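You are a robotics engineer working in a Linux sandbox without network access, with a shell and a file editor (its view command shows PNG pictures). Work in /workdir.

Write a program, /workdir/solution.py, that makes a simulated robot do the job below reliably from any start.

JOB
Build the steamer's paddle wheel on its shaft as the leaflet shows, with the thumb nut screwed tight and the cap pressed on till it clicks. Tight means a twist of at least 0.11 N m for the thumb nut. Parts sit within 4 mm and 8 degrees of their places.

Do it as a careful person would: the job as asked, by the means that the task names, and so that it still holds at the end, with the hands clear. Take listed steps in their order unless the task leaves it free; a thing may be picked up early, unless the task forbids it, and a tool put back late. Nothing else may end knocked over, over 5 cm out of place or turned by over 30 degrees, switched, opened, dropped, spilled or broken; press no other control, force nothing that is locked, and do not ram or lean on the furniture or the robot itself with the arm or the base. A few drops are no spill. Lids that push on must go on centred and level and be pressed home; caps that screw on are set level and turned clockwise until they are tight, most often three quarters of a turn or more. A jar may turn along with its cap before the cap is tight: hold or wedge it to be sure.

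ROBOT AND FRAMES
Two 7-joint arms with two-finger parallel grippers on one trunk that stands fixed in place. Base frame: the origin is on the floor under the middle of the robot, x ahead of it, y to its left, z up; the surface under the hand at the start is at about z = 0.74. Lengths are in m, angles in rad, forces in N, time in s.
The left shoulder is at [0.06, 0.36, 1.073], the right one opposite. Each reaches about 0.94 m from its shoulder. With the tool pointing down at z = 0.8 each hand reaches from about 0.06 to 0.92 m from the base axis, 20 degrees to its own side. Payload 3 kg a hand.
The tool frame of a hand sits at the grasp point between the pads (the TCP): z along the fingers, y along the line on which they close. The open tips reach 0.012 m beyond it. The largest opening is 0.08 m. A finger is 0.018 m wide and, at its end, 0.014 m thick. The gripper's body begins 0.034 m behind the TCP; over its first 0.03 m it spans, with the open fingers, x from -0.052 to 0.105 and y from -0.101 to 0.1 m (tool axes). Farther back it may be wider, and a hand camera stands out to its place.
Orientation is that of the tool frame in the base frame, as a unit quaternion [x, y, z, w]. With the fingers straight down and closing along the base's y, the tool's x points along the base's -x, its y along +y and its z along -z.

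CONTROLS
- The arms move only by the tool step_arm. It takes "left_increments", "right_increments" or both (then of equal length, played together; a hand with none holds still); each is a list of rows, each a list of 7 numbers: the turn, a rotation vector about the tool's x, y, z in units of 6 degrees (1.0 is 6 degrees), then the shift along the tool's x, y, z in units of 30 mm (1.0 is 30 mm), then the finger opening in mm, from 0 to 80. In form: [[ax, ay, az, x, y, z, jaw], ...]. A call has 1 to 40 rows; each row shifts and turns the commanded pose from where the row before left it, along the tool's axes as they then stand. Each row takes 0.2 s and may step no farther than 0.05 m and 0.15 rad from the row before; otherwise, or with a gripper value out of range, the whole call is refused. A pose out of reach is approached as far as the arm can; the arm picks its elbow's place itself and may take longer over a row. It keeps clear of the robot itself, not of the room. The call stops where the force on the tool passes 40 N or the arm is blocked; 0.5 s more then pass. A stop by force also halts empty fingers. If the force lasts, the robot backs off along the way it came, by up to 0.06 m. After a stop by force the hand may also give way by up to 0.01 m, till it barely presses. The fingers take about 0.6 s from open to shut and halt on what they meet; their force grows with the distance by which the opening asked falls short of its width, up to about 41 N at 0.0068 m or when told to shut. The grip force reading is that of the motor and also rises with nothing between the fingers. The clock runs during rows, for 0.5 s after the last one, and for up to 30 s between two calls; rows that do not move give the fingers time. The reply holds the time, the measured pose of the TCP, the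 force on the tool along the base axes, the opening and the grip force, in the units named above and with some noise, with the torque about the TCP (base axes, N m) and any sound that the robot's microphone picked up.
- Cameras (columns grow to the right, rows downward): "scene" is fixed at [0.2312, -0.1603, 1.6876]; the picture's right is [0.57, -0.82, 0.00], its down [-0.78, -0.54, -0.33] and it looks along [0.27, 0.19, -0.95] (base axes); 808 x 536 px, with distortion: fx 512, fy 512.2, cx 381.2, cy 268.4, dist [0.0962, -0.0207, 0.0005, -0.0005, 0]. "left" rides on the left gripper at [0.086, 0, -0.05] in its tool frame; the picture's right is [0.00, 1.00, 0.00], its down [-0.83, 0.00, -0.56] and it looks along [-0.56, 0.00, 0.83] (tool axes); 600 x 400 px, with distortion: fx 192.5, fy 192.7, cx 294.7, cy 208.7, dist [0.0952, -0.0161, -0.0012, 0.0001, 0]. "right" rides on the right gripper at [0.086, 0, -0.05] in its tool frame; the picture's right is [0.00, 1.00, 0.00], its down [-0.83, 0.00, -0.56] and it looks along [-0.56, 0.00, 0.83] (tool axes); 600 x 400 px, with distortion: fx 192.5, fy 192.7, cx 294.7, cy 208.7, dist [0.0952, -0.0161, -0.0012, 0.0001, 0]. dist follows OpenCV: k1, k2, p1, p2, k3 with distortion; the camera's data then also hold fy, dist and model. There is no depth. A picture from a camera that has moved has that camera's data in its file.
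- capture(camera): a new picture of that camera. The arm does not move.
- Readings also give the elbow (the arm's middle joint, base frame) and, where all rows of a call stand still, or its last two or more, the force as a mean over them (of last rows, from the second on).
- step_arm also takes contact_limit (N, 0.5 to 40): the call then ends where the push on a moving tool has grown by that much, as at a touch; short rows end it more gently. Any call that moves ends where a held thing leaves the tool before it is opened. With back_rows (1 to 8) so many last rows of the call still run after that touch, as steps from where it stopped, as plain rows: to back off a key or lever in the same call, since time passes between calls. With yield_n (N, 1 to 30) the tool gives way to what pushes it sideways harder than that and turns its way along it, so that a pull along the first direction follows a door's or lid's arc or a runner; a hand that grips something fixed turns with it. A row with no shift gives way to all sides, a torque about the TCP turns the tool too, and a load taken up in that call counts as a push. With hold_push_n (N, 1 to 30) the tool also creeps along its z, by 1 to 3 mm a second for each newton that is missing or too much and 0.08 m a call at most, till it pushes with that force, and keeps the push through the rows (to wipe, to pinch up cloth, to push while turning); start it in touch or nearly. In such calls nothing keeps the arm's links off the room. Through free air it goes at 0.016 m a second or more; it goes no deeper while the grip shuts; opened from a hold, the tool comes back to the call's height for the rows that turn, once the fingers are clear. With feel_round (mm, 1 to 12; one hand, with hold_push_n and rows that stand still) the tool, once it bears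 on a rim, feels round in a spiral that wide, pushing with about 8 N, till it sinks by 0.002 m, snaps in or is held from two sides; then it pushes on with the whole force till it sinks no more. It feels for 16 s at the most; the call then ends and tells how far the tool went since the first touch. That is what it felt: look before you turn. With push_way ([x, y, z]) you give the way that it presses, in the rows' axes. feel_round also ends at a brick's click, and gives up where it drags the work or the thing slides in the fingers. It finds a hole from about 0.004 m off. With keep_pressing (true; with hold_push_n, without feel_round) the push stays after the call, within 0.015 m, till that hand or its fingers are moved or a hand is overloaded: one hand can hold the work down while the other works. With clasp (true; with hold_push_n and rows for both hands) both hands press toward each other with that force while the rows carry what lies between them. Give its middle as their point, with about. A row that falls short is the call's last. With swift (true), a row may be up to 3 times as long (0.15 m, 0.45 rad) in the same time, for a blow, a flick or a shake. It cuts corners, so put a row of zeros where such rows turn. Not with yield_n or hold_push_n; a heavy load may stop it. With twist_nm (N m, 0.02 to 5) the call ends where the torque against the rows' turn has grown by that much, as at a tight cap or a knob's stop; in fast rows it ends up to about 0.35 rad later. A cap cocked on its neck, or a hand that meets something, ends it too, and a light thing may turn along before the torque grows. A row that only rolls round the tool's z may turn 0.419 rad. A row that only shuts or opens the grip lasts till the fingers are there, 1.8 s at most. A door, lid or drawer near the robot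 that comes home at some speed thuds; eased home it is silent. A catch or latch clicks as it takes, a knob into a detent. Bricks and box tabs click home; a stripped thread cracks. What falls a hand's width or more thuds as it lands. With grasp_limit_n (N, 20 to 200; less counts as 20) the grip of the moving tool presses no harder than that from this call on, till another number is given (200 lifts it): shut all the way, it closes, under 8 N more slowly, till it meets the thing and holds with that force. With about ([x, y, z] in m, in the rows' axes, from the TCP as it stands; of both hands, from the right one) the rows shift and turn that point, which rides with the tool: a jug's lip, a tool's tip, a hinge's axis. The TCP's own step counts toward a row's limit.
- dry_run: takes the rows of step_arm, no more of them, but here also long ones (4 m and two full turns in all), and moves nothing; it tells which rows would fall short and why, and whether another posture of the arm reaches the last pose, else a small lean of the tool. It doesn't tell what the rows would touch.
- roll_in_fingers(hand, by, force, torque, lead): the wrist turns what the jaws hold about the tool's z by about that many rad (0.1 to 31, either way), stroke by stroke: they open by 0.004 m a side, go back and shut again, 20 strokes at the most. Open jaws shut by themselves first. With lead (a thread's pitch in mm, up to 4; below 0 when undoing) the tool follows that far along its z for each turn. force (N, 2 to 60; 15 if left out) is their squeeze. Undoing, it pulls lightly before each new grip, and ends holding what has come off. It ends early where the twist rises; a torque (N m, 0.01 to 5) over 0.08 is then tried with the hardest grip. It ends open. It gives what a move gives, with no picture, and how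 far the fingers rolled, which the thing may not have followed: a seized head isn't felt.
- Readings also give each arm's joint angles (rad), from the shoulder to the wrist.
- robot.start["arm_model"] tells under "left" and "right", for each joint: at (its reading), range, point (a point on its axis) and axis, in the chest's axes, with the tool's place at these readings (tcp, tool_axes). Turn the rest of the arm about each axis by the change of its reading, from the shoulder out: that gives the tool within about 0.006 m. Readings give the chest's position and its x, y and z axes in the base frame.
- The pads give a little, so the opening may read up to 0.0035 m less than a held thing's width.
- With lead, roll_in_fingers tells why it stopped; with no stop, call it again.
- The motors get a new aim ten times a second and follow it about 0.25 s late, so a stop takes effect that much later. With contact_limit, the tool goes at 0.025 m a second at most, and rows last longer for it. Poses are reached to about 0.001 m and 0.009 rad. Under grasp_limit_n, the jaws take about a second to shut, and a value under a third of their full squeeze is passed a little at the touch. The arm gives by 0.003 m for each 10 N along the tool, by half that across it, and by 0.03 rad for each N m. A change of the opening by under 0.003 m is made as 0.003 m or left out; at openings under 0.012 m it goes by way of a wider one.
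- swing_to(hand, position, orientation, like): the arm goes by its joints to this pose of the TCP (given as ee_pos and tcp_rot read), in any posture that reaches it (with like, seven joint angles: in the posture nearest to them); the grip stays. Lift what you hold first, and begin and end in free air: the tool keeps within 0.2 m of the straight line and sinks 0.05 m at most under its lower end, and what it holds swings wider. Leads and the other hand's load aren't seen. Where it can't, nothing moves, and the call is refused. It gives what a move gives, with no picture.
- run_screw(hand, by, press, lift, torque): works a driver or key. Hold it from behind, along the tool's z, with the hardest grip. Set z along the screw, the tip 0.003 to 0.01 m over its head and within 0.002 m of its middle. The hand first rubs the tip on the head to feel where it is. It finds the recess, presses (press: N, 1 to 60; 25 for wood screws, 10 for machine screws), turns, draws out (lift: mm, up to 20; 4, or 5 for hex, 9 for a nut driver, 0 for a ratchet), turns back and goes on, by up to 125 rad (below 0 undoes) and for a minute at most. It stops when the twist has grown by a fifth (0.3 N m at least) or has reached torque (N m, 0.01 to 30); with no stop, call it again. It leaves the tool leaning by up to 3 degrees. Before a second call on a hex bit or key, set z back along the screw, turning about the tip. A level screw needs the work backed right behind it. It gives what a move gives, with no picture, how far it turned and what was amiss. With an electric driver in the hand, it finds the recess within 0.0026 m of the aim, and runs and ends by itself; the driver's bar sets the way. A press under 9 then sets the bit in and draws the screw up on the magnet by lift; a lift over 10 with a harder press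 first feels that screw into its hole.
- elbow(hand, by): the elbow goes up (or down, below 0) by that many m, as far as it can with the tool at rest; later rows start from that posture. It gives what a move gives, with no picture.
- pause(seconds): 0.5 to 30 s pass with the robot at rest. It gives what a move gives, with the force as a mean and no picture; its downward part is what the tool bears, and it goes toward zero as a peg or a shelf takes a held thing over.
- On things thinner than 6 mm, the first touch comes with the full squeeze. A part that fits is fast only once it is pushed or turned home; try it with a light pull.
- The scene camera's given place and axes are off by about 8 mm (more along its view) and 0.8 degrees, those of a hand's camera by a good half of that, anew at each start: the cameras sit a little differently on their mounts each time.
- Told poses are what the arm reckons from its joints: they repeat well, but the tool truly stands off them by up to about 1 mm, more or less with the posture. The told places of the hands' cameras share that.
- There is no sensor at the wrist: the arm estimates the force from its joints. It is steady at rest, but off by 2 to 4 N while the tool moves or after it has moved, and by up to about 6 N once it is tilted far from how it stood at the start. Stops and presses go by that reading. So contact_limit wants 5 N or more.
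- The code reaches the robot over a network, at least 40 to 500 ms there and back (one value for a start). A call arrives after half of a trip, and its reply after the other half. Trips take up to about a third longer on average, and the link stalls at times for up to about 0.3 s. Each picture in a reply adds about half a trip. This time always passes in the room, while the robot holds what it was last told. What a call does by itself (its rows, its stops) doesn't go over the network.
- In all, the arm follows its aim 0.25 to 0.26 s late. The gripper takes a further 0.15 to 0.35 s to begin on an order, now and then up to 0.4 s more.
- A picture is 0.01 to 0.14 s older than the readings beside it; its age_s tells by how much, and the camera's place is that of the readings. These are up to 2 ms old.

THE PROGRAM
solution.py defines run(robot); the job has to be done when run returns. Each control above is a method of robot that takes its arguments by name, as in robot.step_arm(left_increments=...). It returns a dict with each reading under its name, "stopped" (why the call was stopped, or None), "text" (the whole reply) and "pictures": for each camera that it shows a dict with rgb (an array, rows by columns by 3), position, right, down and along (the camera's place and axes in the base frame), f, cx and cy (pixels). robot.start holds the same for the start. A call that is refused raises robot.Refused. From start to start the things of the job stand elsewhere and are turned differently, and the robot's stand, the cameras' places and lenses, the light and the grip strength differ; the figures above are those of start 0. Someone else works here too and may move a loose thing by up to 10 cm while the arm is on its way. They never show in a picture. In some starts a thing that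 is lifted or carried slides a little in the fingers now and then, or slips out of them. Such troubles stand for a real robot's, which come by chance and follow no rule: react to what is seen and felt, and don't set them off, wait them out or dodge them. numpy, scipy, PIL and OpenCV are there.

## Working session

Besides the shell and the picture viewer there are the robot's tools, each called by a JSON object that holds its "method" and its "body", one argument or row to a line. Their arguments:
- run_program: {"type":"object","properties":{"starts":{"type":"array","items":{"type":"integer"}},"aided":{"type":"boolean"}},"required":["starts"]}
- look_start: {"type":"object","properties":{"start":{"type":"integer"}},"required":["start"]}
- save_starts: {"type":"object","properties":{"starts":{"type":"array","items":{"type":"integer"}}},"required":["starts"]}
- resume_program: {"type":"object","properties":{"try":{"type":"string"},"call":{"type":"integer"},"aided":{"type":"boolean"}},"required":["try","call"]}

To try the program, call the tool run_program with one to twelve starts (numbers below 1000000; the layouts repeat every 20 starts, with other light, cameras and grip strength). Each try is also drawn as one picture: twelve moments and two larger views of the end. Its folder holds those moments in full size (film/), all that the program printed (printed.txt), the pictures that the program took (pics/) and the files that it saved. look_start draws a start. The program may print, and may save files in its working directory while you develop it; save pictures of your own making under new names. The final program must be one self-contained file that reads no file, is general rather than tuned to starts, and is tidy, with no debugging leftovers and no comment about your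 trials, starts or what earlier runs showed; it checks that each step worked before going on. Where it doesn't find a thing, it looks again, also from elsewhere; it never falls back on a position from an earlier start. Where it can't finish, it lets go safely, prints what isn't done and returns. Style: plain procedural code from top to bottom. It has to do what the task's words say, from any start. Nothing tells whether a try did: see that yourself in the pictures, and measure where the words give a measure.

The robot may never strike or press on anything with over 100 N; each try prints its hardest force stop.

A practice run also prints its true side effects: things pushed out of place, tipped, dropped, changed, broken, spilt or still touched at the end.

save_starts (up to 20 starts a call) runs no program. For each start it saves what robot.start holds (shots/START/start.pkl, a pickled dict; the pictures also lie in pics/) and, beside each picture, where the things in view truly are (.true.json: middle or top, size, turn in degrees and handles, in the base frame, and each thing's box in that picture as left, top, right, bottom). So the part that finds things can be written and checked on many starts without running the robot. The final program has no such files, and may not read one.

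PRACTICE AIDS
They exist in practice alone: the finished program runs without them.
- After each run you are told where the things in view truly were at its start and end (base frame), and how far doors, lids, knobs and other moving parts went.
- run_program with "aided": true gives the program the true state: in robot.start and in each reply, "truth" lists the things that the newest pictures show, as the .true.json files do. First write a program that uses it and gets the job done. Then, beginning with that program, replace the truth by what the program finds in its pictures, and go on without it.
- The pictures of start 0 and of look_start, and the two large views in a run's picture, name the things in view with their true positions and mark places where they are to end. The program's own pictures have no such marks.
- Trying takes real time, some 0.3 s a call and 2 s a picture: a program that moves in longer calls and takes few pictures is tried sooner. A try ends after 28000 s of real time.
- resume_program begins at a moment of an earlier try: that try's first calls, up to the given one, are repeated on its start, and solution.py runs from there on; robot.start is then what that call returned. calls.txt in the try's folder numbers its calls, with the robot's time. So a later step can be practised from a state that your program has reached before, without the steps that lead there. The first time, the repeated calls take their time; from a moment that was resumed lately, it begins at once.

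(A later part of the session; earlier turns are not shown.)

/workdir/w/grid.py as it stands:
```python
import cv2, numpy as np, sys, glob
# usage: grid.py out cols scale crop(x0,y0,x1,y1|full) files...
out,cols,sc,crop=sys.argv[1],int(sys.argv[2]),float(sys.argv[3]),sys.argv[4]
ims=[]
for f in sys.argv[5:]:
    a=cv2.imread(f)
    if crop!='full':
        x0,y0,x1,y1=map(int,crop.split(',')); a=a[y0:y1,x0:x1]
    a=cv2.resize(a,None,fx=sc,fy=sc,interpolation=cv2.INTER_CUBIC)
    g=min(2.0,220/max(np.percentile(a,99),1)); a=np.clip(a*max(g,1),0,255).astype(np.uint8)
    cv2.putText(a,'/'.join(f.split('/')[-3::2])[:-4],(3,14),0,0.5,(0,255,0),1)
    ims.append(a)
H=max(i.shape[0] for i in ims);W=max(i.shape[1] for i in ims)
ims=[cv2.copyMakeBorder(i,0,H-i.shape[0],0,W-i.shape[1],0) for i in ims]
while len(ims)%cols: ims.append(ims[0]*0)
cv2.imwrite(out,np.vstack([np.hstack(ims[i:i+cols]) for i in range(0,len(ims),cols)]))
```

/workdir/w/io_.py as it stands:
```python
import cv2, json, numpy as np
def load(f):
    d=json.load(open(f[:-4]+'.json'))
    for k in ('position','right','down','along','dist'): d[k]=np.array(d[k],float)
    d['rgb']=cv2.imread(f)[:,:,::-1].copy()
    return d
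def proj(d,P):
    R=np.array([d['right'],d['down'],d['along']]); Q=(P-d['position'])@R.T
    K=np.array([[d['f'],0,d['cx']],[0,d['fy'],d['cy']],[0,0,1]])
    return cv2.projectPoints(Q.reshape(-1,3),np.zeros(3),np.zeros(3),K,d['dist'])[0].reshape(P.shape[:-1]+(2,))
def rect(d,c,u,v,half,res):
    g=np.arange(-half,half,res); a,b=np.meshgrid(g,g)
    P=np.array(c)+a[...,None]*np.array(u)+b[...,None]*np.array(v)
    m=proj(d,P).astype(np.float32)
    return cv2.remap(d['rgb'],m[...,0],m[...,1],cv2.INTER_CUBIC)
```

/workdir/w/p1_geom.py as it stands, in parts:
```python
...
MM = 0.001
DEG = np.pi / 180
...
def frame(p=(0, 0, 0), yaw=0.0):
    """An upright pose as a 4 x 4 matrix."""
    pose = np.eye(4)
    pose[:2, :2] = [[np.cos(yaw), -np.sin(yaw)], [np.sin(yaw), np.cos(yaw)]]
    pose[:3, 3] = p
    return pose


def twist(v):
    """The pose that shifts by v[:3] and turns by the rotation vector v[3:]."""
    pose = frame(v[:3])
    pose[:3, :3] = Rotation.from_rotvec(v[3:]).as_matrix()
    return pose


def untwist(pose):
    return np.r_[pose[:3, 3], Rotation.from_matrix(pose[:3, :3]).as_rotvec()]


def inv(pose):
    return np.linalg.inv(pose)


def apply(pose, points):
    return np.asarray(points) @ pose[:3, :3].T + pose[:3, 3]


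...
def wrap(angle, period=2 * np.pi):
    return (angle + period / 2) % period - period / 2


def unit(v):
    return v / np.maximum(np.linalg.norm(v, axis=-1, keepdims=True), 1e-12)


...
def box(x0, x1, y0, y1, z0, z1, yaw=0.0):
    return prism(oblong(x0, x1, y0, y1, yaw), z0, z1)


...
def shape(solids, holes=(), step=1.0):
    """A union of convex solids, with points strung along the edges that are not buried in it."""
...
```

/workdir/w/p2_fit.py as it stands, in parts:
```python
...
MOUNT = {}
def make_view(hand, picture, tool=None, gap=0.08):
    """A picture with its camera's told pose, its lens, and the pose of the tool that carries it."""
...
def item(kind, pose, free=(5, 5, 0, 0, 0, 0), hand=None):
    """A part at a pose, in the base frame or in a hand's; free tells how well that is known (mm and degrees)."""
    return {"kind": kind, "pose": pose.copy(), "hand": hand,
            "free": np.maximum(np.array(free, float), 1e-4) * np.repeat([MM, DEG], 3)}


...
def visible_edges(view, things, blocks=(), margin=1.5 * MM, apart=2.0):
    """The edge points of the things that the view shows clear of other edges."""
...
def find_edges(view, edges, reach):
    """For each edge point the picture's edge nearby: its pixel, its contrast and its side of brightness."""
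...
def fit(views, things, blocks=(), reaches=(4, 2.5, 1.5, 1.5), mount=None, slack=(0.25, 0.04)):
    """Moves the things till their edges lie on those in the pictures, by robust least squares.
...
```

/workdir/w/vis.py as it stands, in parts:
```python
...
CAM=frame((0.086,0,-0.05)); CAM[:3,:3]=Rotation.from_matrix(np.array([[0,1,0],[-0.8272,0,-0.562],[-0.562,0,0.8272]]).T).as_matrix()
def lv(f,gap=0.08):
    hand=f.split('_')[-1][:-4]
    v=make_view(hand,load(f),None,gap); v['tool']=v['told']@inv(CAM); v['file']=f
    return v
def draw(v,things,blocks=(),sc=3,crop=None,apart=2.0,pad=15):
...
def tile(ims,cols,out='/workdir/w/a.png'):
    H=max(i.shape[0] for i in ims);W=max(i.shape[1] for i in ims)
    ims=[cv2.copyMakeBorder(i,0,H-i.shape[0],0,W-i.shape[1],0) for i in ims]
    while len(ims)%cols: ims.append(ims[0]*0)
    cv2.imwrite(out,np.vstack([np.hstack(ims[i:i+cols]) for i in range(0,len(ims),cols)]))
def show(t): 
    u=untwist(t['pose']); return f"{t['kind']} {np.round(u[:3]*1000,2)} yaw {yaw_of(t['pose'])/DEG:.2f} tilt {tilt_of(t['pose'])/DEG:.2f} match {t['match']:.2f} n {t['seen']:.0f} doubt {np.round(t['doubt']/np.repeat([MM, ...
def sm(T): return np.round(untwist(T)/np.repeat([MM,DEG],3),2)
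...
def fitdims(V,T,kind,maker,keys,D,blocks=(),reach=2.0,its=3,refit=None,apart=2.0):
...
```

View /workdir/w/a.png

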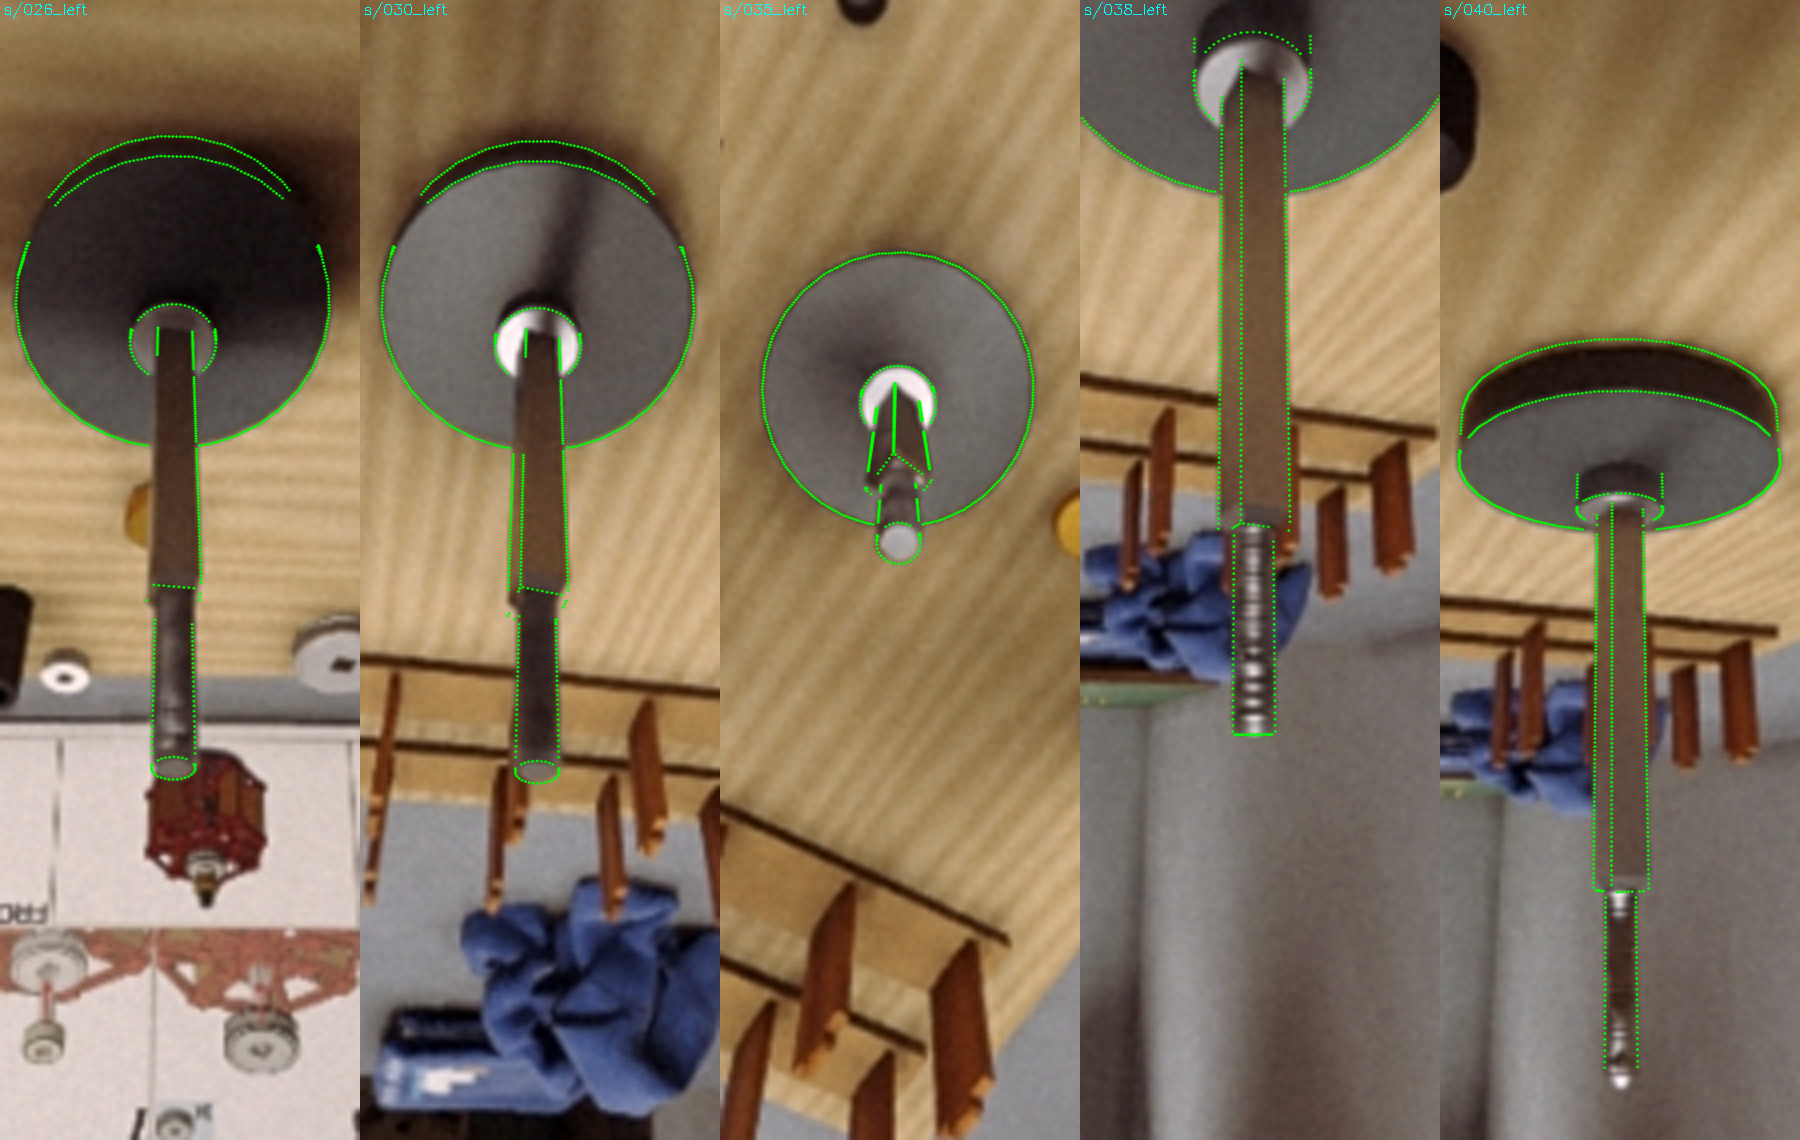

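```bash
cd /workdir; cat > w/t3.py <<'E'
from vis import *
import time,glob,pickle
F=sorted(glob.glob('runs/007_start3/pics/*_right.png'))[1:]
V=[lv(f) for f in F][:7]
RACK=shape([box(-20,20,-120,120,0,8)],step=20)
T=[item('paddle',frame((x,y,.7506),-90*DEG),(1,1,0,0.3,0.3,2)) for y in (-.226,-.298) for x in (.535,.595,.655,.715)]
B=[(RACK,frame((.625,y,.7486-0.0016),-90*DEG)) for y in (-.226,-.298)]
best=None
import itertools
# coarse mount by grid
def score():
    s=0
    for v in V[:5]:
        e=visible_edges(v,T[:2]+T[4:6],B,apart=0); tg,c,sd=find_edges(v,e,1.5); s+=np.mean(c/(c+10))
    return s
R=[]
for d in itertools.product((-4,-2,0,2,4),(-4,-2,0,2,4),(-6,-3,0,3,6)):
    MOUNT['right']=inv(CAM)@twist(np.r_[np.array(d)*MM,0,0,0])@CAM; R.append((score(),d))
R.sort(); print(R[-3:]); MOUNT['right']=inv(CAM)@twist(np.r_[np.array(R[-1][1])*MM,0,0,0])@CAM
fit(V,T,B,reaches=(4,3,2.5,1.5,1.5),mount=(3,0.5))
def rep():
    print(sm(CAM@MOUNT['right']@inv(CAM)))
    for x in T: print(show(x))
    for v in V: print(sm(v['slack']),round(v['bias'],2))
def refit(): fit(V,T,B,reaches=(1.5,),mount=(1.5,0.5))
fitdims(V,T,'paddle',paddle,'pw pt tl tabh ch chz'.split(),D,B,its=4,refit=refit,apart=1)
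rep()
tile([draw(v,T,B,sc=4.5,crop=(240,130,440,320),apart=0) for v in [V[i] for i in (0,1,3,4)]],2)
E
python3 w/t3.py; python3 w/grid.py w/b.png 4 7 265,165,325,235 runs/007_start3/pics/0{45,47}_left.png;  python3 - <<'E'
import cv2,numpy as np
L=[('045',295,207),('047',294,207),('053',294,203),('055',298,207),('060',294,163),('064',345,165),('064',288,200),('038',369,107)]
o=[]
for n,x,y in L:
    a=cv2.imread(f'/workdir/runs/007_start3/pics/{n}_left.png')[y-42:y+42,x-42:x+42]
    a=cv2.resize(a,None,fx=5.5,fy=5.5,interpolation=cv2.INTER_CUBIC); o.append((255*(a/255.)**0.6).astype(np.uint8))
cv2.imwrite('/workdir/w/b.png',np.vstack([np.hstack(o[:4]),np.hstack(o[4:])]))
E
```

```text
[(np.float32(3.2745414), (4, 0, -6)), (np.float32(3.4152696), (0, 0, -6)), (np.float32(3.62388), (2, 0, -6))]
{'pw': 17.02, 'pt': 2.49, 'tl': 8.05, 'tabh': 6.1, 'ch': 1.29, 'chz': 1.85} mad 0.176
{'pw': 17.03, 'pt': 2.5, 'tl': 8.09, 'tabh': 6.14, 'ch': 1.29, 'chz': 1.92} mad 0.14
{'pw': 17.03, 'pt': 2.51, 'tl': 8.1, 'tabh': 6.19, 'ch': 1.29, 'chz': 1.97} mad 0.132
{'pw': 17.03, 'pt': 2.51, 'tl': 8.09, 'tabh': 6.2, 'ch': 1.26, 'chz': 2.01} mad 0.12
[ 3.53 -0.31 -8.86 -0.33  0.01 -0.24]
paddle [ 534.11 -226.13  750.6 ] yaw -89.97 tilt 0.27 match 0.90 n 1502 doubt [0.16 0.17 0.   0.08 0.1  0.17]
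paddle [ 594.64 -225.97  750.6 ] yaw -89.85 tilt 0.15 match 0.96 n 1046 doubt [0.18 0.18 0.   0.08 0.12 0.15]
paddle [ 655.07 -225.85  750.6 ] yaw -90.06 tilt 0.18 match 0.97 n 1358 doubt [0.22 0.19 0.   0.07 0.09 0.13]
paddle [ 715.45 -225.69  750.61] yaw -90.23 tilt 0.22 match 0.88 n 687 doubt [0.3  0.24 0.   0.14 0.12 0.28]
paddle [ 534.29 -298.72  750.6 ] yaw -89.64 tilt 0.20 match 0.97 n 1232 doubt [0.15 0.15 0.   0.1  0.11 0.2 ]
paddle [ 594.84 -298.66  750.61] yaw -89.84 tilt 0.19 match 0.90 n 1355 doubt [0.17 0.15 0.   0.09 0.11 0.19]
paddle [ 655.25 -298.52  750.6 ] yaw -89.79 tilt 0.36 match 0.86 n 1492 doubt [0.21 0.16 0.   0.08 0.09 0.17]
paddle [ 715.79 -298.23  750.59] yaw -89.87 tilt 0.19 match 0.97 n 1092 doubt [0.28 0.22 0.   0.13 0.09 0.25]
[ 0.11 -0.07  0.07 -0.01  0.01  0.01] -0.03
[-0.1   0.09  0.01 -0.01 -0.    0.01] 0.03
[-0.21  0.15 -0.07 -0.02 -0.01  0.01] -0.04
[ 0.08  0.12  0.04 -0.02  0.03 -0.04] -0.05
[ 0.06 -0.09 -0.09  0.03  0.01 -0.01] 0.05
[-0.01  0.1  -0.01 -0.   -0.02 -0.01] 0.02
[ 0.08 -0.31  0.05  0.03 -0.01  0.03] -0.0
```

View /workdir/w/a.png

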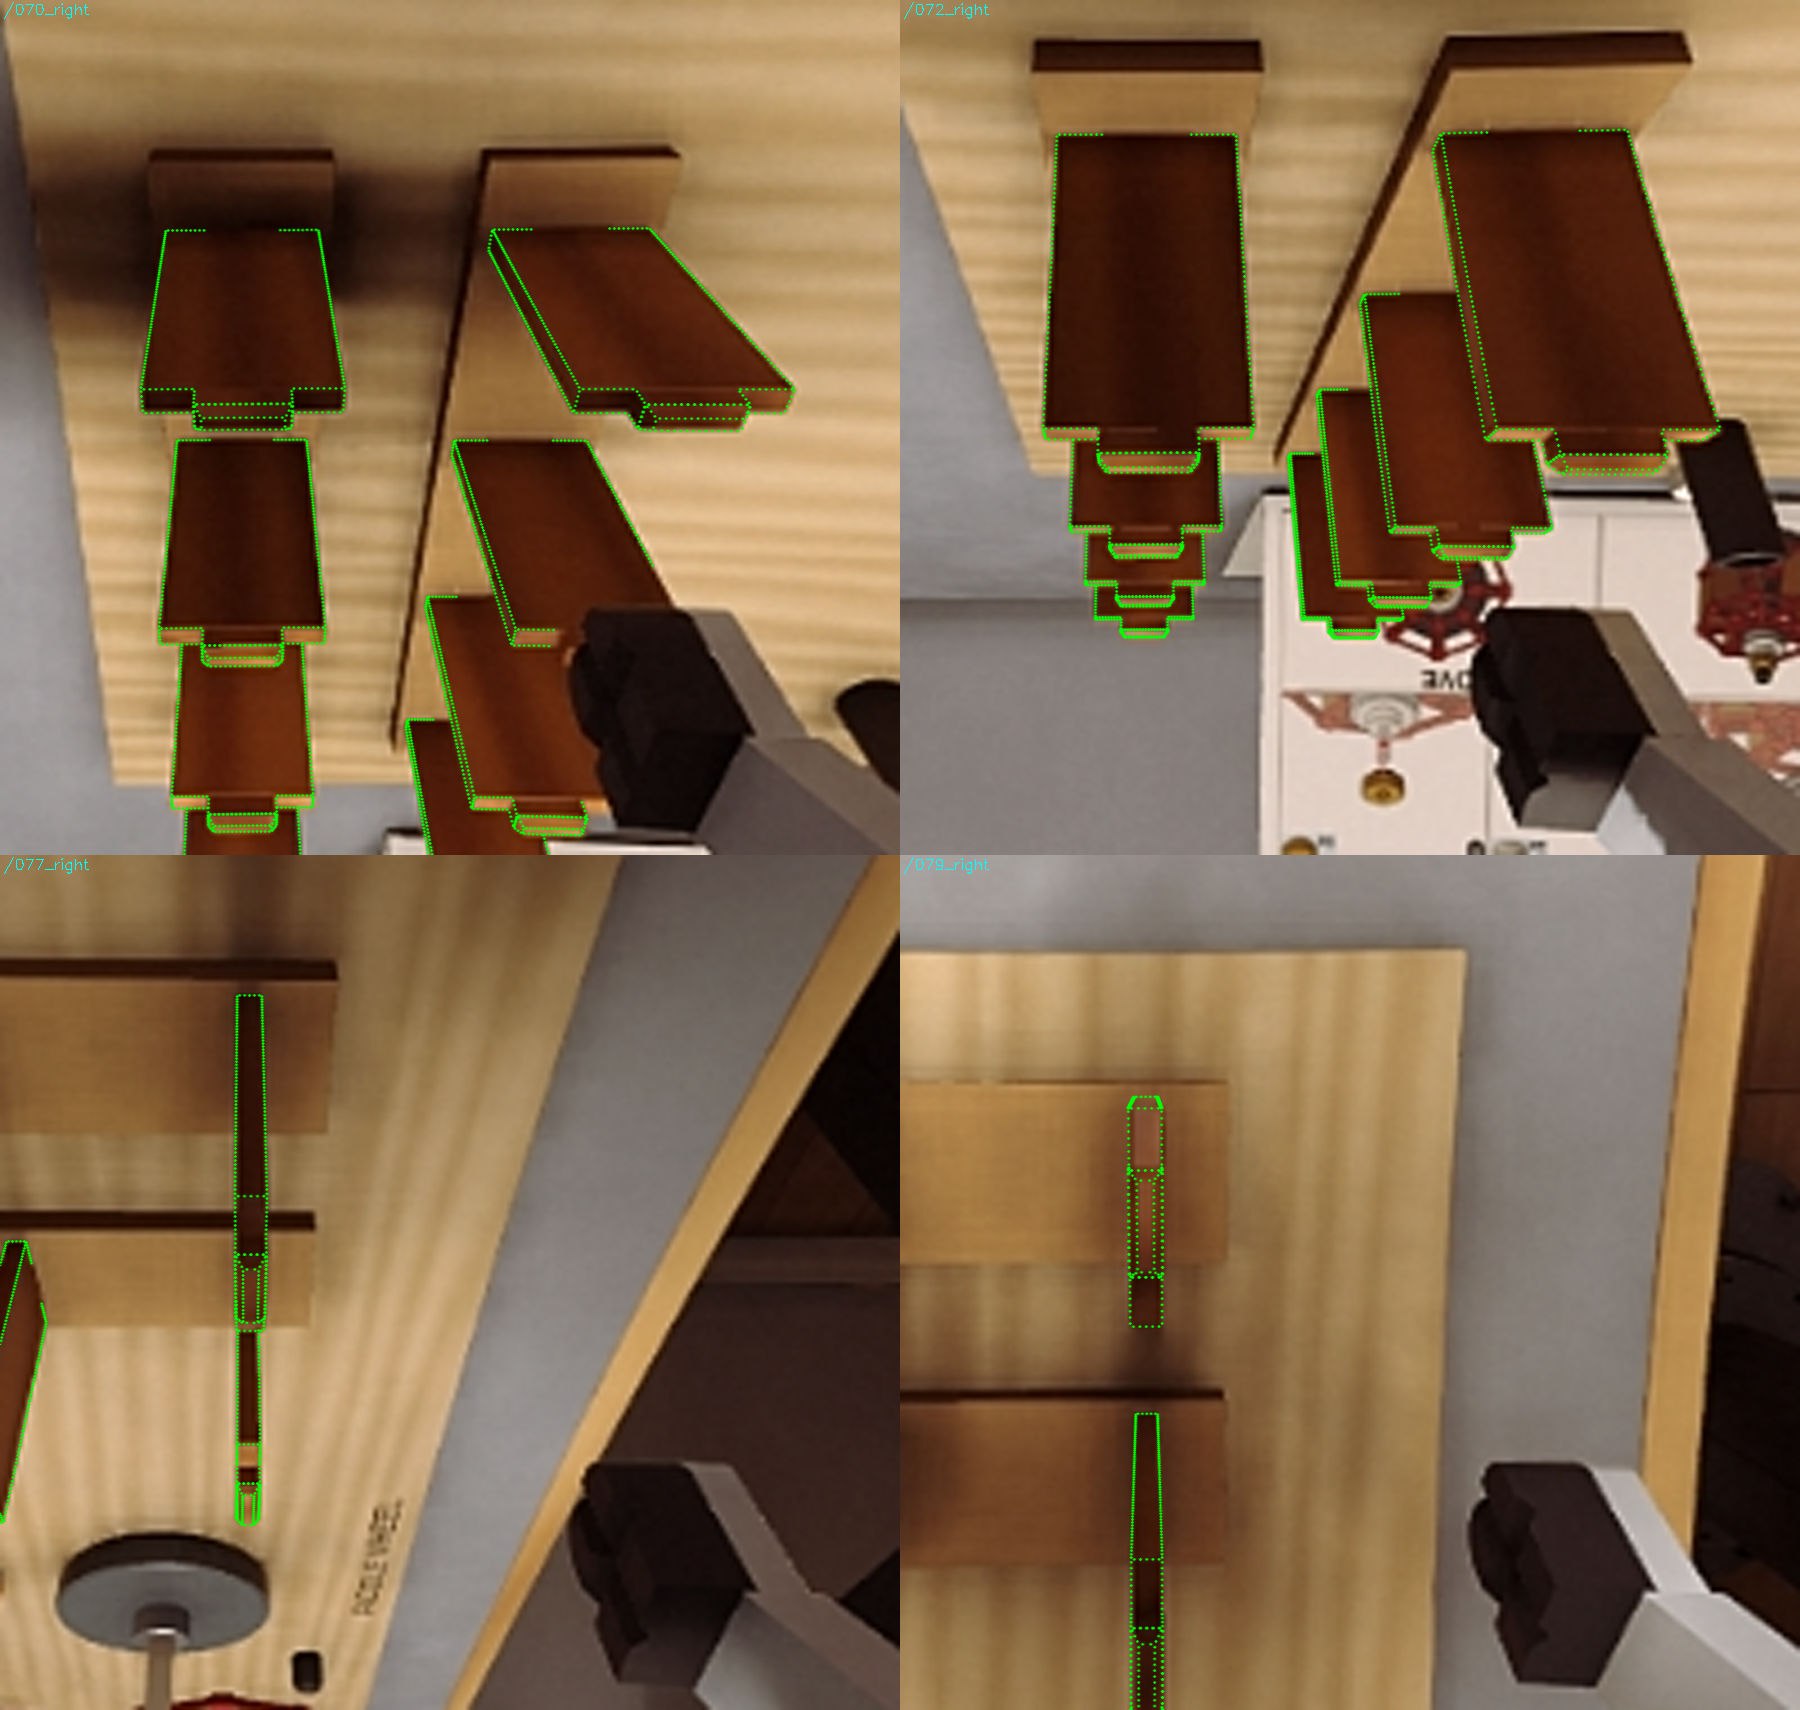

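View /workdir/w/b.png

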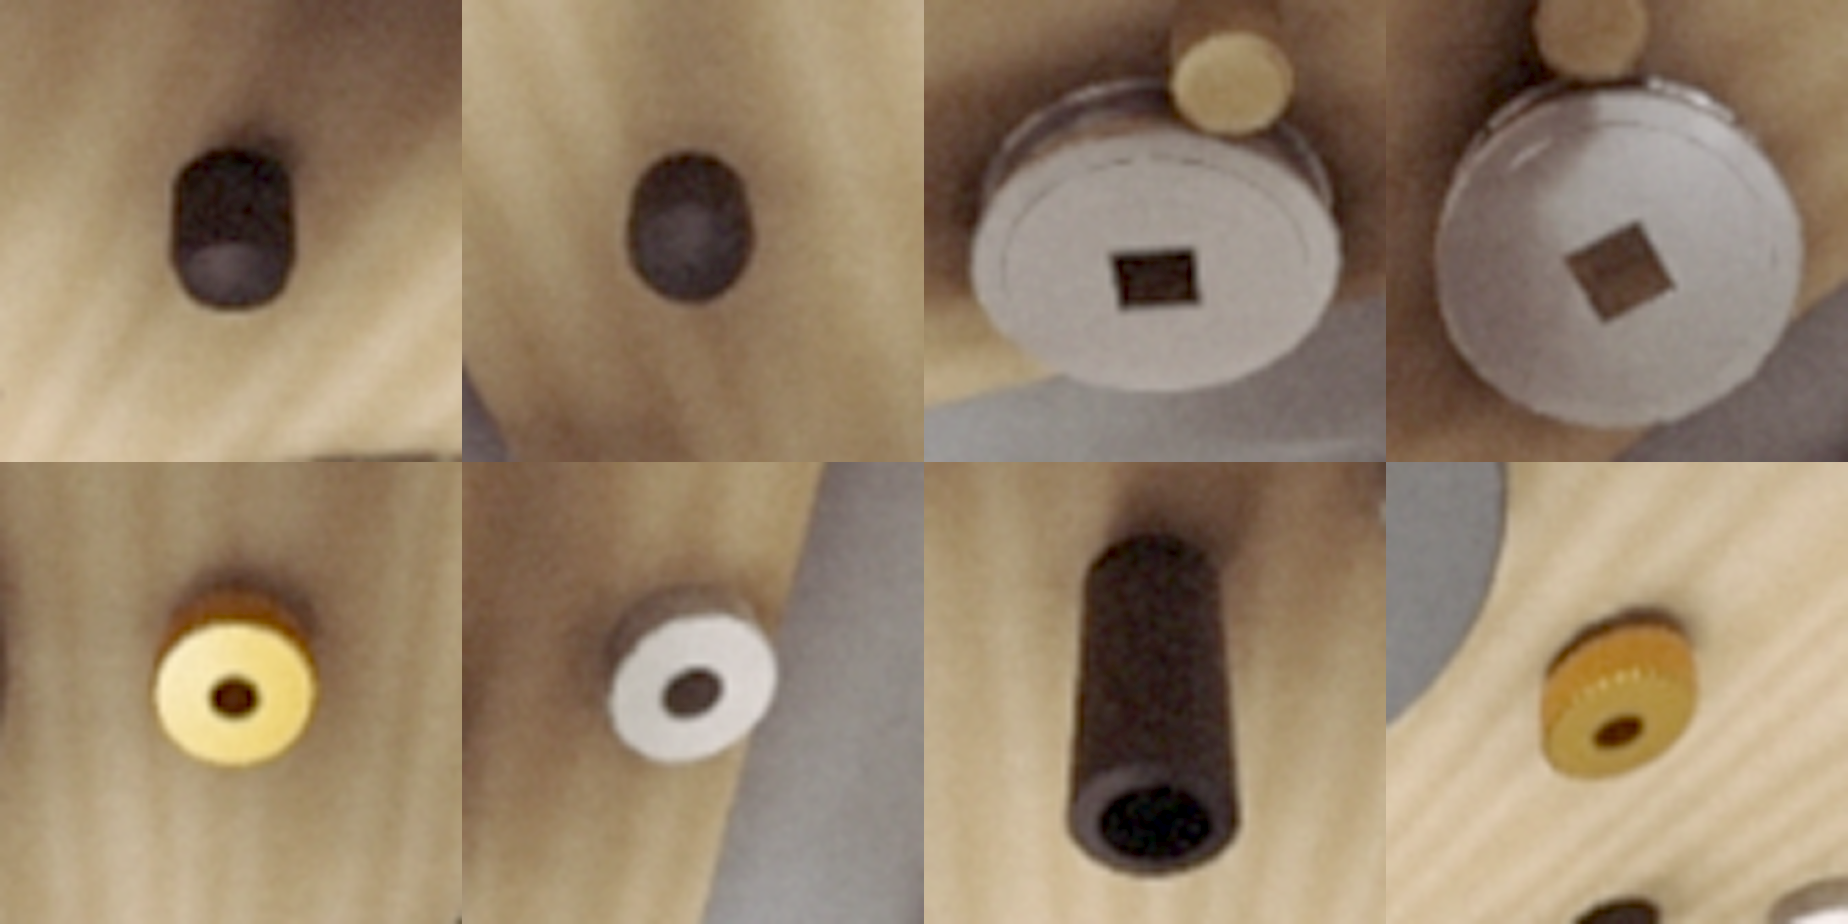

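```bash
cd /workdir; cat > w/p3_move.py <<'E'


# ---------------------------------------------------------------- the arms

ARM = {}
HANDS = ("left", "right")
SIDE = {"left": 1, "right": -1}


class Unfinished(Exception):
    """A step of the job cannot be done."""


def wake(robot):
    start = robot.start
    chest = frame(start["chest position"])
    ARM.update(robot=robot, reading=start)
    for hand in HANDS:
        model = start["arm_model"][hand]
        rest = frame(model["tcp"])
        rest[:3, :3] = Rotation.from_matrix(np.array(model["tool_axes"]).T).as_matrix()
        ARM[hand] = {"aim": tool_of(hand), "jaw": 80.0, "rest": chest @ rest, "at": np.array(model["at"]),
                     "range": np.array(model["range"]), "axis": unit(np.array(model["axis"])),
                     "point": apply(chest, model["point"]),
                     "eye": inv(tool_of(hand)) @ make_view(hand, start["pictures"][hand])["told"]}


def tool_of(hand):
    pose = frame(ARM["reading"][hand + "_ee_pos"])
    pose[:3, :3] = Rotation.from_quat(ARM["reading"][hand + "_tcp_rot"]).as_matrix()
    return pose


def gap_of(hand):
    return ARM["reading"][hand + "_finger_gap"]


def pointing(p, yaw, lean=0.0):
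    """A tool pose, fingers down, facing along yaw with the camera behind; lean lowers the camera's side."""
    return frame(p, yaw) @ twist([0, 0, 0, 0, np.pi - lean, 0])


def forward(hand, angles):
    """The tool's pose at these joint angles, and its rates with each of them."""
    arm = ARM[hand]
    turns = Rotation.from_rotvec(arm["axis"] * (angles - arm["at"])[:, None]).as_matrix()
    pose, link, axes, points = np.eye(4), np.eye(4), [], []
    for turn, axis, point in zip(turns, arm["axis"], arm["point"]):
        axes.append(pose[:3, :3] @ axis)
        points.append(apply(pose, point))
        link[:3, :3], link[:3, 3] = turn, point - turn @ point
        pose = pose @ link
    pose = pose @ arm["rest"]
    return pose, np.vstack([np.cross(axes, pose[:3, 3] - points).T, np.array(axes).T])


def posture(hand, goal):
    """Joint angles that reach the goal with the elbow up and well within their ranges, or None."""
    arm = ARM[hand]
    low, high = arm["range"].T
    offset = goal[:3, 3] - arm["point"][0]
    angles = np.array([np.arctan2(offset[1], offset[0]) * arm["axis"][0, 2], 0.3, 0, 1.9, 0, 0.9, 0])
    pose, rates = forward(hand, angles)
    roll = untwist(inv(pose) @ frame() @ np.block([[goal[:3, :3], pose[:3, 3:]], [np.zeros(3), 1]]))[5]
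    angles[6] = roll * np.sign(rates[3:, 6] @ pose[:3, 2])
    moving = [0, 1, 3, 4, 5, 6]
    for _ in range(40):
        pose, rates = forward(hand, angles)
        miss = np.r_[goal[:3, 3] - pose[:3, 3], Rotation.from_matrix(goal[:3, :3] @ pose[:3, :3].T).as_rotvec()]
        if np.abs(miss).max() < 5e-4:
            middle = (low[6] + high[6]) / 2
            angles[6] = middle + wrap(angles[6] - middle)
            roomy = (angles > low + 0.15).all() and (angles < high - 0.15).all()
            return angles if roomy and angles[3] > 0.75 and angles[5] > 0.2 else None
        rates = rates[:, moving]
        change = rates.T @ np.linalg.solve(rates @ rates.T + 1e-4 * np.eye(6), miss)
        angles[moving] += change / max(1, np.abs(change).max() / 0.4)
    return None


def strain(angles):
    """How awkward a posture is: stretched, or with the wrist nearly straight or rolled far."""
    return (max(0, 1.3 - angles[3]) * 3) ** 2 + (max(0, 0.55 - angles[5]) * 4) ** 2 + 0.3 * angles[4] ** 2


def call(control, hand, **options):
    """Runs one of the robot's own routines; the hand's aim is afterwards where it stands."""
    ARM["reading"] = reply = getattr(ARM["robot"], control)(hand=hand, **options)
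    ARM[hand]["aim"] = tool_of(hand)
    return reply


def glide(hand, goal=None, jaw=None, pace=0.035, rest=0, **options):
    """Moves the tool along a straight line. Returns why it was stopped, or None."""
    arm = ARM[hand]
    start = arm["aim"]
    goal = start if goal is None else goal
    arm["jaw"] = arm["jaw"] if jaw is None else float(jaw)
    turn, shift = untwist(inv(start) @ goal)[3:], goal[:3, 3] - start[:3, 3]
    count = min(40 - rest, int(max(np.linalg.norm(shift) / pace, np.linalg.norm(turn) / 0.12)) + 1)
    rows = []
    for n in range(count):
        axes = start[:3, :3] @ Rotation.from_rotvec(turn * n / count).as_matrix()
        rows.append([*(turn / count / (6 * DEG)), *(axes.T @ shift / count / 0.03), arm["jaw"]])
    rows = [[float(x) for x in row] for row in rows] + [[0] * 6 + [arm["jaw"]]] * rest
    ARM["reading"] = reply = ARM["robot"].step_arm(**{hand + "_increments": rows}, **options)
    miss = untwist(inv(goal) @ tool_of(hand))
    lost = reply["stopped"] or "hold_push_n" in options or np.abs(miss / np.repeat([3 * MM, 2 * DEG], 3)).max() > 1
    arm["aim"] = tool_of(hand) if lost else goal @ twist(miss * 0.5)
    return reply["stopped"]


def swing(hand, goal):
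    """Goes through free air by the joints, into the elbow-up posture."""
    angles = posture(hand, goal)
    if angles is None:
        raise Unfinished(f"the {hand} hand cannot reach {np.round(goal[:3, 3], 3)}")
    call("swing_to", hand, position=goal[:3, 3].tolist(), like=angles.tolist(),
         orientation=Rotation.from_matrix(goal[:3, :3]).as_quat().tolist())


def look(hand):
    picture = ARM["robot"].capture(camera=hand)["pictures"][hand]
    view = make_view(hand, picture, gap=gap_of(hand))
    view["tool"] = view["told"] @ inv(ARM[hand]["eye"])
    return view


def viewpoint(hand, target, distance, yaw, lean):
    """The tool pose from which the hand's camera has the target in the middle of its picture."""
    pose = pointing((0, 0, 0), yaw, lean)
    eye = pose @ ARM[hand]["eye"]
    pose[:3, 3] = np.asarray(target) - distance * eye[:3, 2] - eye[:3, 3]
    return pose
E
cat > w/main_probe.py <<'E'

import time
def run(robot):
    wake(robot)
    P=np.array([t['centre'] for t in robot.start['truth'] if t['name']=='paddle board'])
    def sw(h,g):
        t=time.time(); t0=ARM['reading']['time_s']
        try: swing(h,g)
        except Exception as e: print('EXC',e); return
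        print(h,np.round(untwist(inv(g)@tool_of(h))/np.repeat([MM,DEG],3),1),np.round(np.array(ARM['reading'][h+'_joint angles'])-posture(h,g),2),ARM['reading']['stopped'],round(ARM['reading']['time_s']-t0,1),round(time.time()-t,1))
    order=HANDS if tool_of('left')[1,3]<0.1 else HANDS[::-1]
    for h in order:
        sw(h,viewpoint(h,(0.60,0.05+0.2*SIDE[h],0.749),0.38,0,-22*DEG)); look(h)
    c=P.mean(0) if len(P)==8 else (P.min(0)+P.max(0))/2
    for y in (0.0,0.12):
        sw('right',viewpoint('right',(c[0],c[1]+y,0.749),0.28,0,-22*DEG)); look('right')
    sw('right',pointing((0.38,-0.42,1.05),0))
    for y in (0.42,0.24):
        sw('left',viewpoint('left',(c[0],c[1]+y,0.749),0.28,0,-22*DEG)); look('left')
E
cat w/p1_geom.py w/p2_fit.py w/p3_move.py w/main_probe.py > solution.py
python3 - <<'E'
import pickle,time,types
exec(open('/workdir/solution.py').read())
np.set_printoptions(suppress=True,precision=3)
for i in range(0,20,3):
    s=pickle.load(open(f'/workdir/shots/{i}/start.pkl','rb'))
    wake(types.SimpleNamespace(start=s))
    print(untwist(ARM['left']['eye']),untwist(ARM['right']['eye']))
for h in HANDS:
    t=time.time()
    for yaw in range(-180,180,30): print(h,yaw,posture(h,pointing((0.6,0.0,0.83),yaw*DEG,18*DEG)))
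    print(time.time()-t)
E
```

```text
[ 0.087  0.001 -0.05  -0.468 -0.467  1.52 ] [ 0.086 -0.001 -0.05  -0.47  -0.468  1.519]
[ 0.086  0.001 -0.05  -0.466 -0.468  1.518] [ 0.087 -0.001 -0.05  -0.466 -0.468  1.517]
[ 0.085  0.001 -0.049 -0.467 -0.468  1.521] [ 0.086 -0.001 -0.05  -0.468 -0.469  1.522]
[ 0.086  0.    -0.05  -0.468 -0.468  1.52 ] [ 0.087 -0.    -0.05  -0.468 -0.468  1.521]
[ 0.087  0.    -0.05  -0.468 -0.468  1.519] [ 0.085 -0.    -0.05  -0.467 -0.467  1.518]
[ 0.086  0.001 -0.05  -0.468 -0.469  1.519] [ 0.086 -0.001 -0.05  -0.467 -0.469  1.519]
[ 0.086  0.001 -0.05  -0.468 -0.468  1.519] [ 0.087 -0.001 -0.05  -0.467 -0.467  1.52 ]
left -180 [ 0.547  0.76   0.     1.539  0.18   1.12  -2.695]
left -150 [ 0.528  0.702  0.     1.662  0.333  0.964 -2.307]
left -120 [ 0.534  0.64   0.     1.803  0.47   0.752 -1.914]
left -90 [ 0.567  0.596  0.     1.924  0.555  0.517 -1.475]
left -60 [ 0.604  0.578  0.     2.01   0.467  0.299 -0.873]
left -30 [ 0.581  0.574  0.     2.053 -0.092  0.202  0.145]
left 0 [ 0.579  0.58   0.     1.992 -0.52   0.347  1.05 ]
left 30 [ 0.619  0.604  0.     1.897 -0.544  0.575  1.593]
left 60 None
left 90 None
left 120 [ 0.621  0.77   0.     1.518 -0.141  1.146 -3.491]
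left 150 [ 0.583  0.787  0.     1.482  0.02   1.186 -3.092]
0.009110450744628906
right -180 [ 0.547  0.759  0.     1.541  0.18   1.119 -2.696]
right -150 [ 0.583  0.786  0.     1.483  0.02   1.186 -3.093]
right -120 [ 0.621  0.769  0.     1.519 -0.141  1.145 -3.491]
right -90 None
right -60 None
right -30 [ 0.619  0.604  0.     1.898 -0.544  0.574  1.593]
right 0 [ 0.578  0.58   0.     1.992 -0.52   0.347  1.049]
right 30 [ 0.581  0.574  0.     2.054 -0.092  0.201  0.145]
right 60 [ 0.604  0.577  0.     2.011  0.468  0.298 -0.874]
right 90 [ 0.567  0.595  0.     1.925  0.556  0.516 -1.476]
right 120 [ 0.534  0.64   0.     1.804  0.47   0.751 -1.915]
right 150 [ 0.528  0.702  0.     1.663  0.333  0.963 -2.307]
0.008697271347045898
```

```bash
cd /workdir; python3 - <<'E'
s=open('w/main_probe.py').read()
s=s.replace("import time\n","""import time
look0=look
def look(h):
    v=look0(h); print('eye',np.round(untwist(inv(tool_of(h))@v['told'])*1000,1)); return v
""")
open('w/main_probe.py','w').write(s)
E
cat w/p1_geom.py w/p2_fit.py w/p3_move.py w/main_probe.py > solution.py
```

```text
(no output)
```

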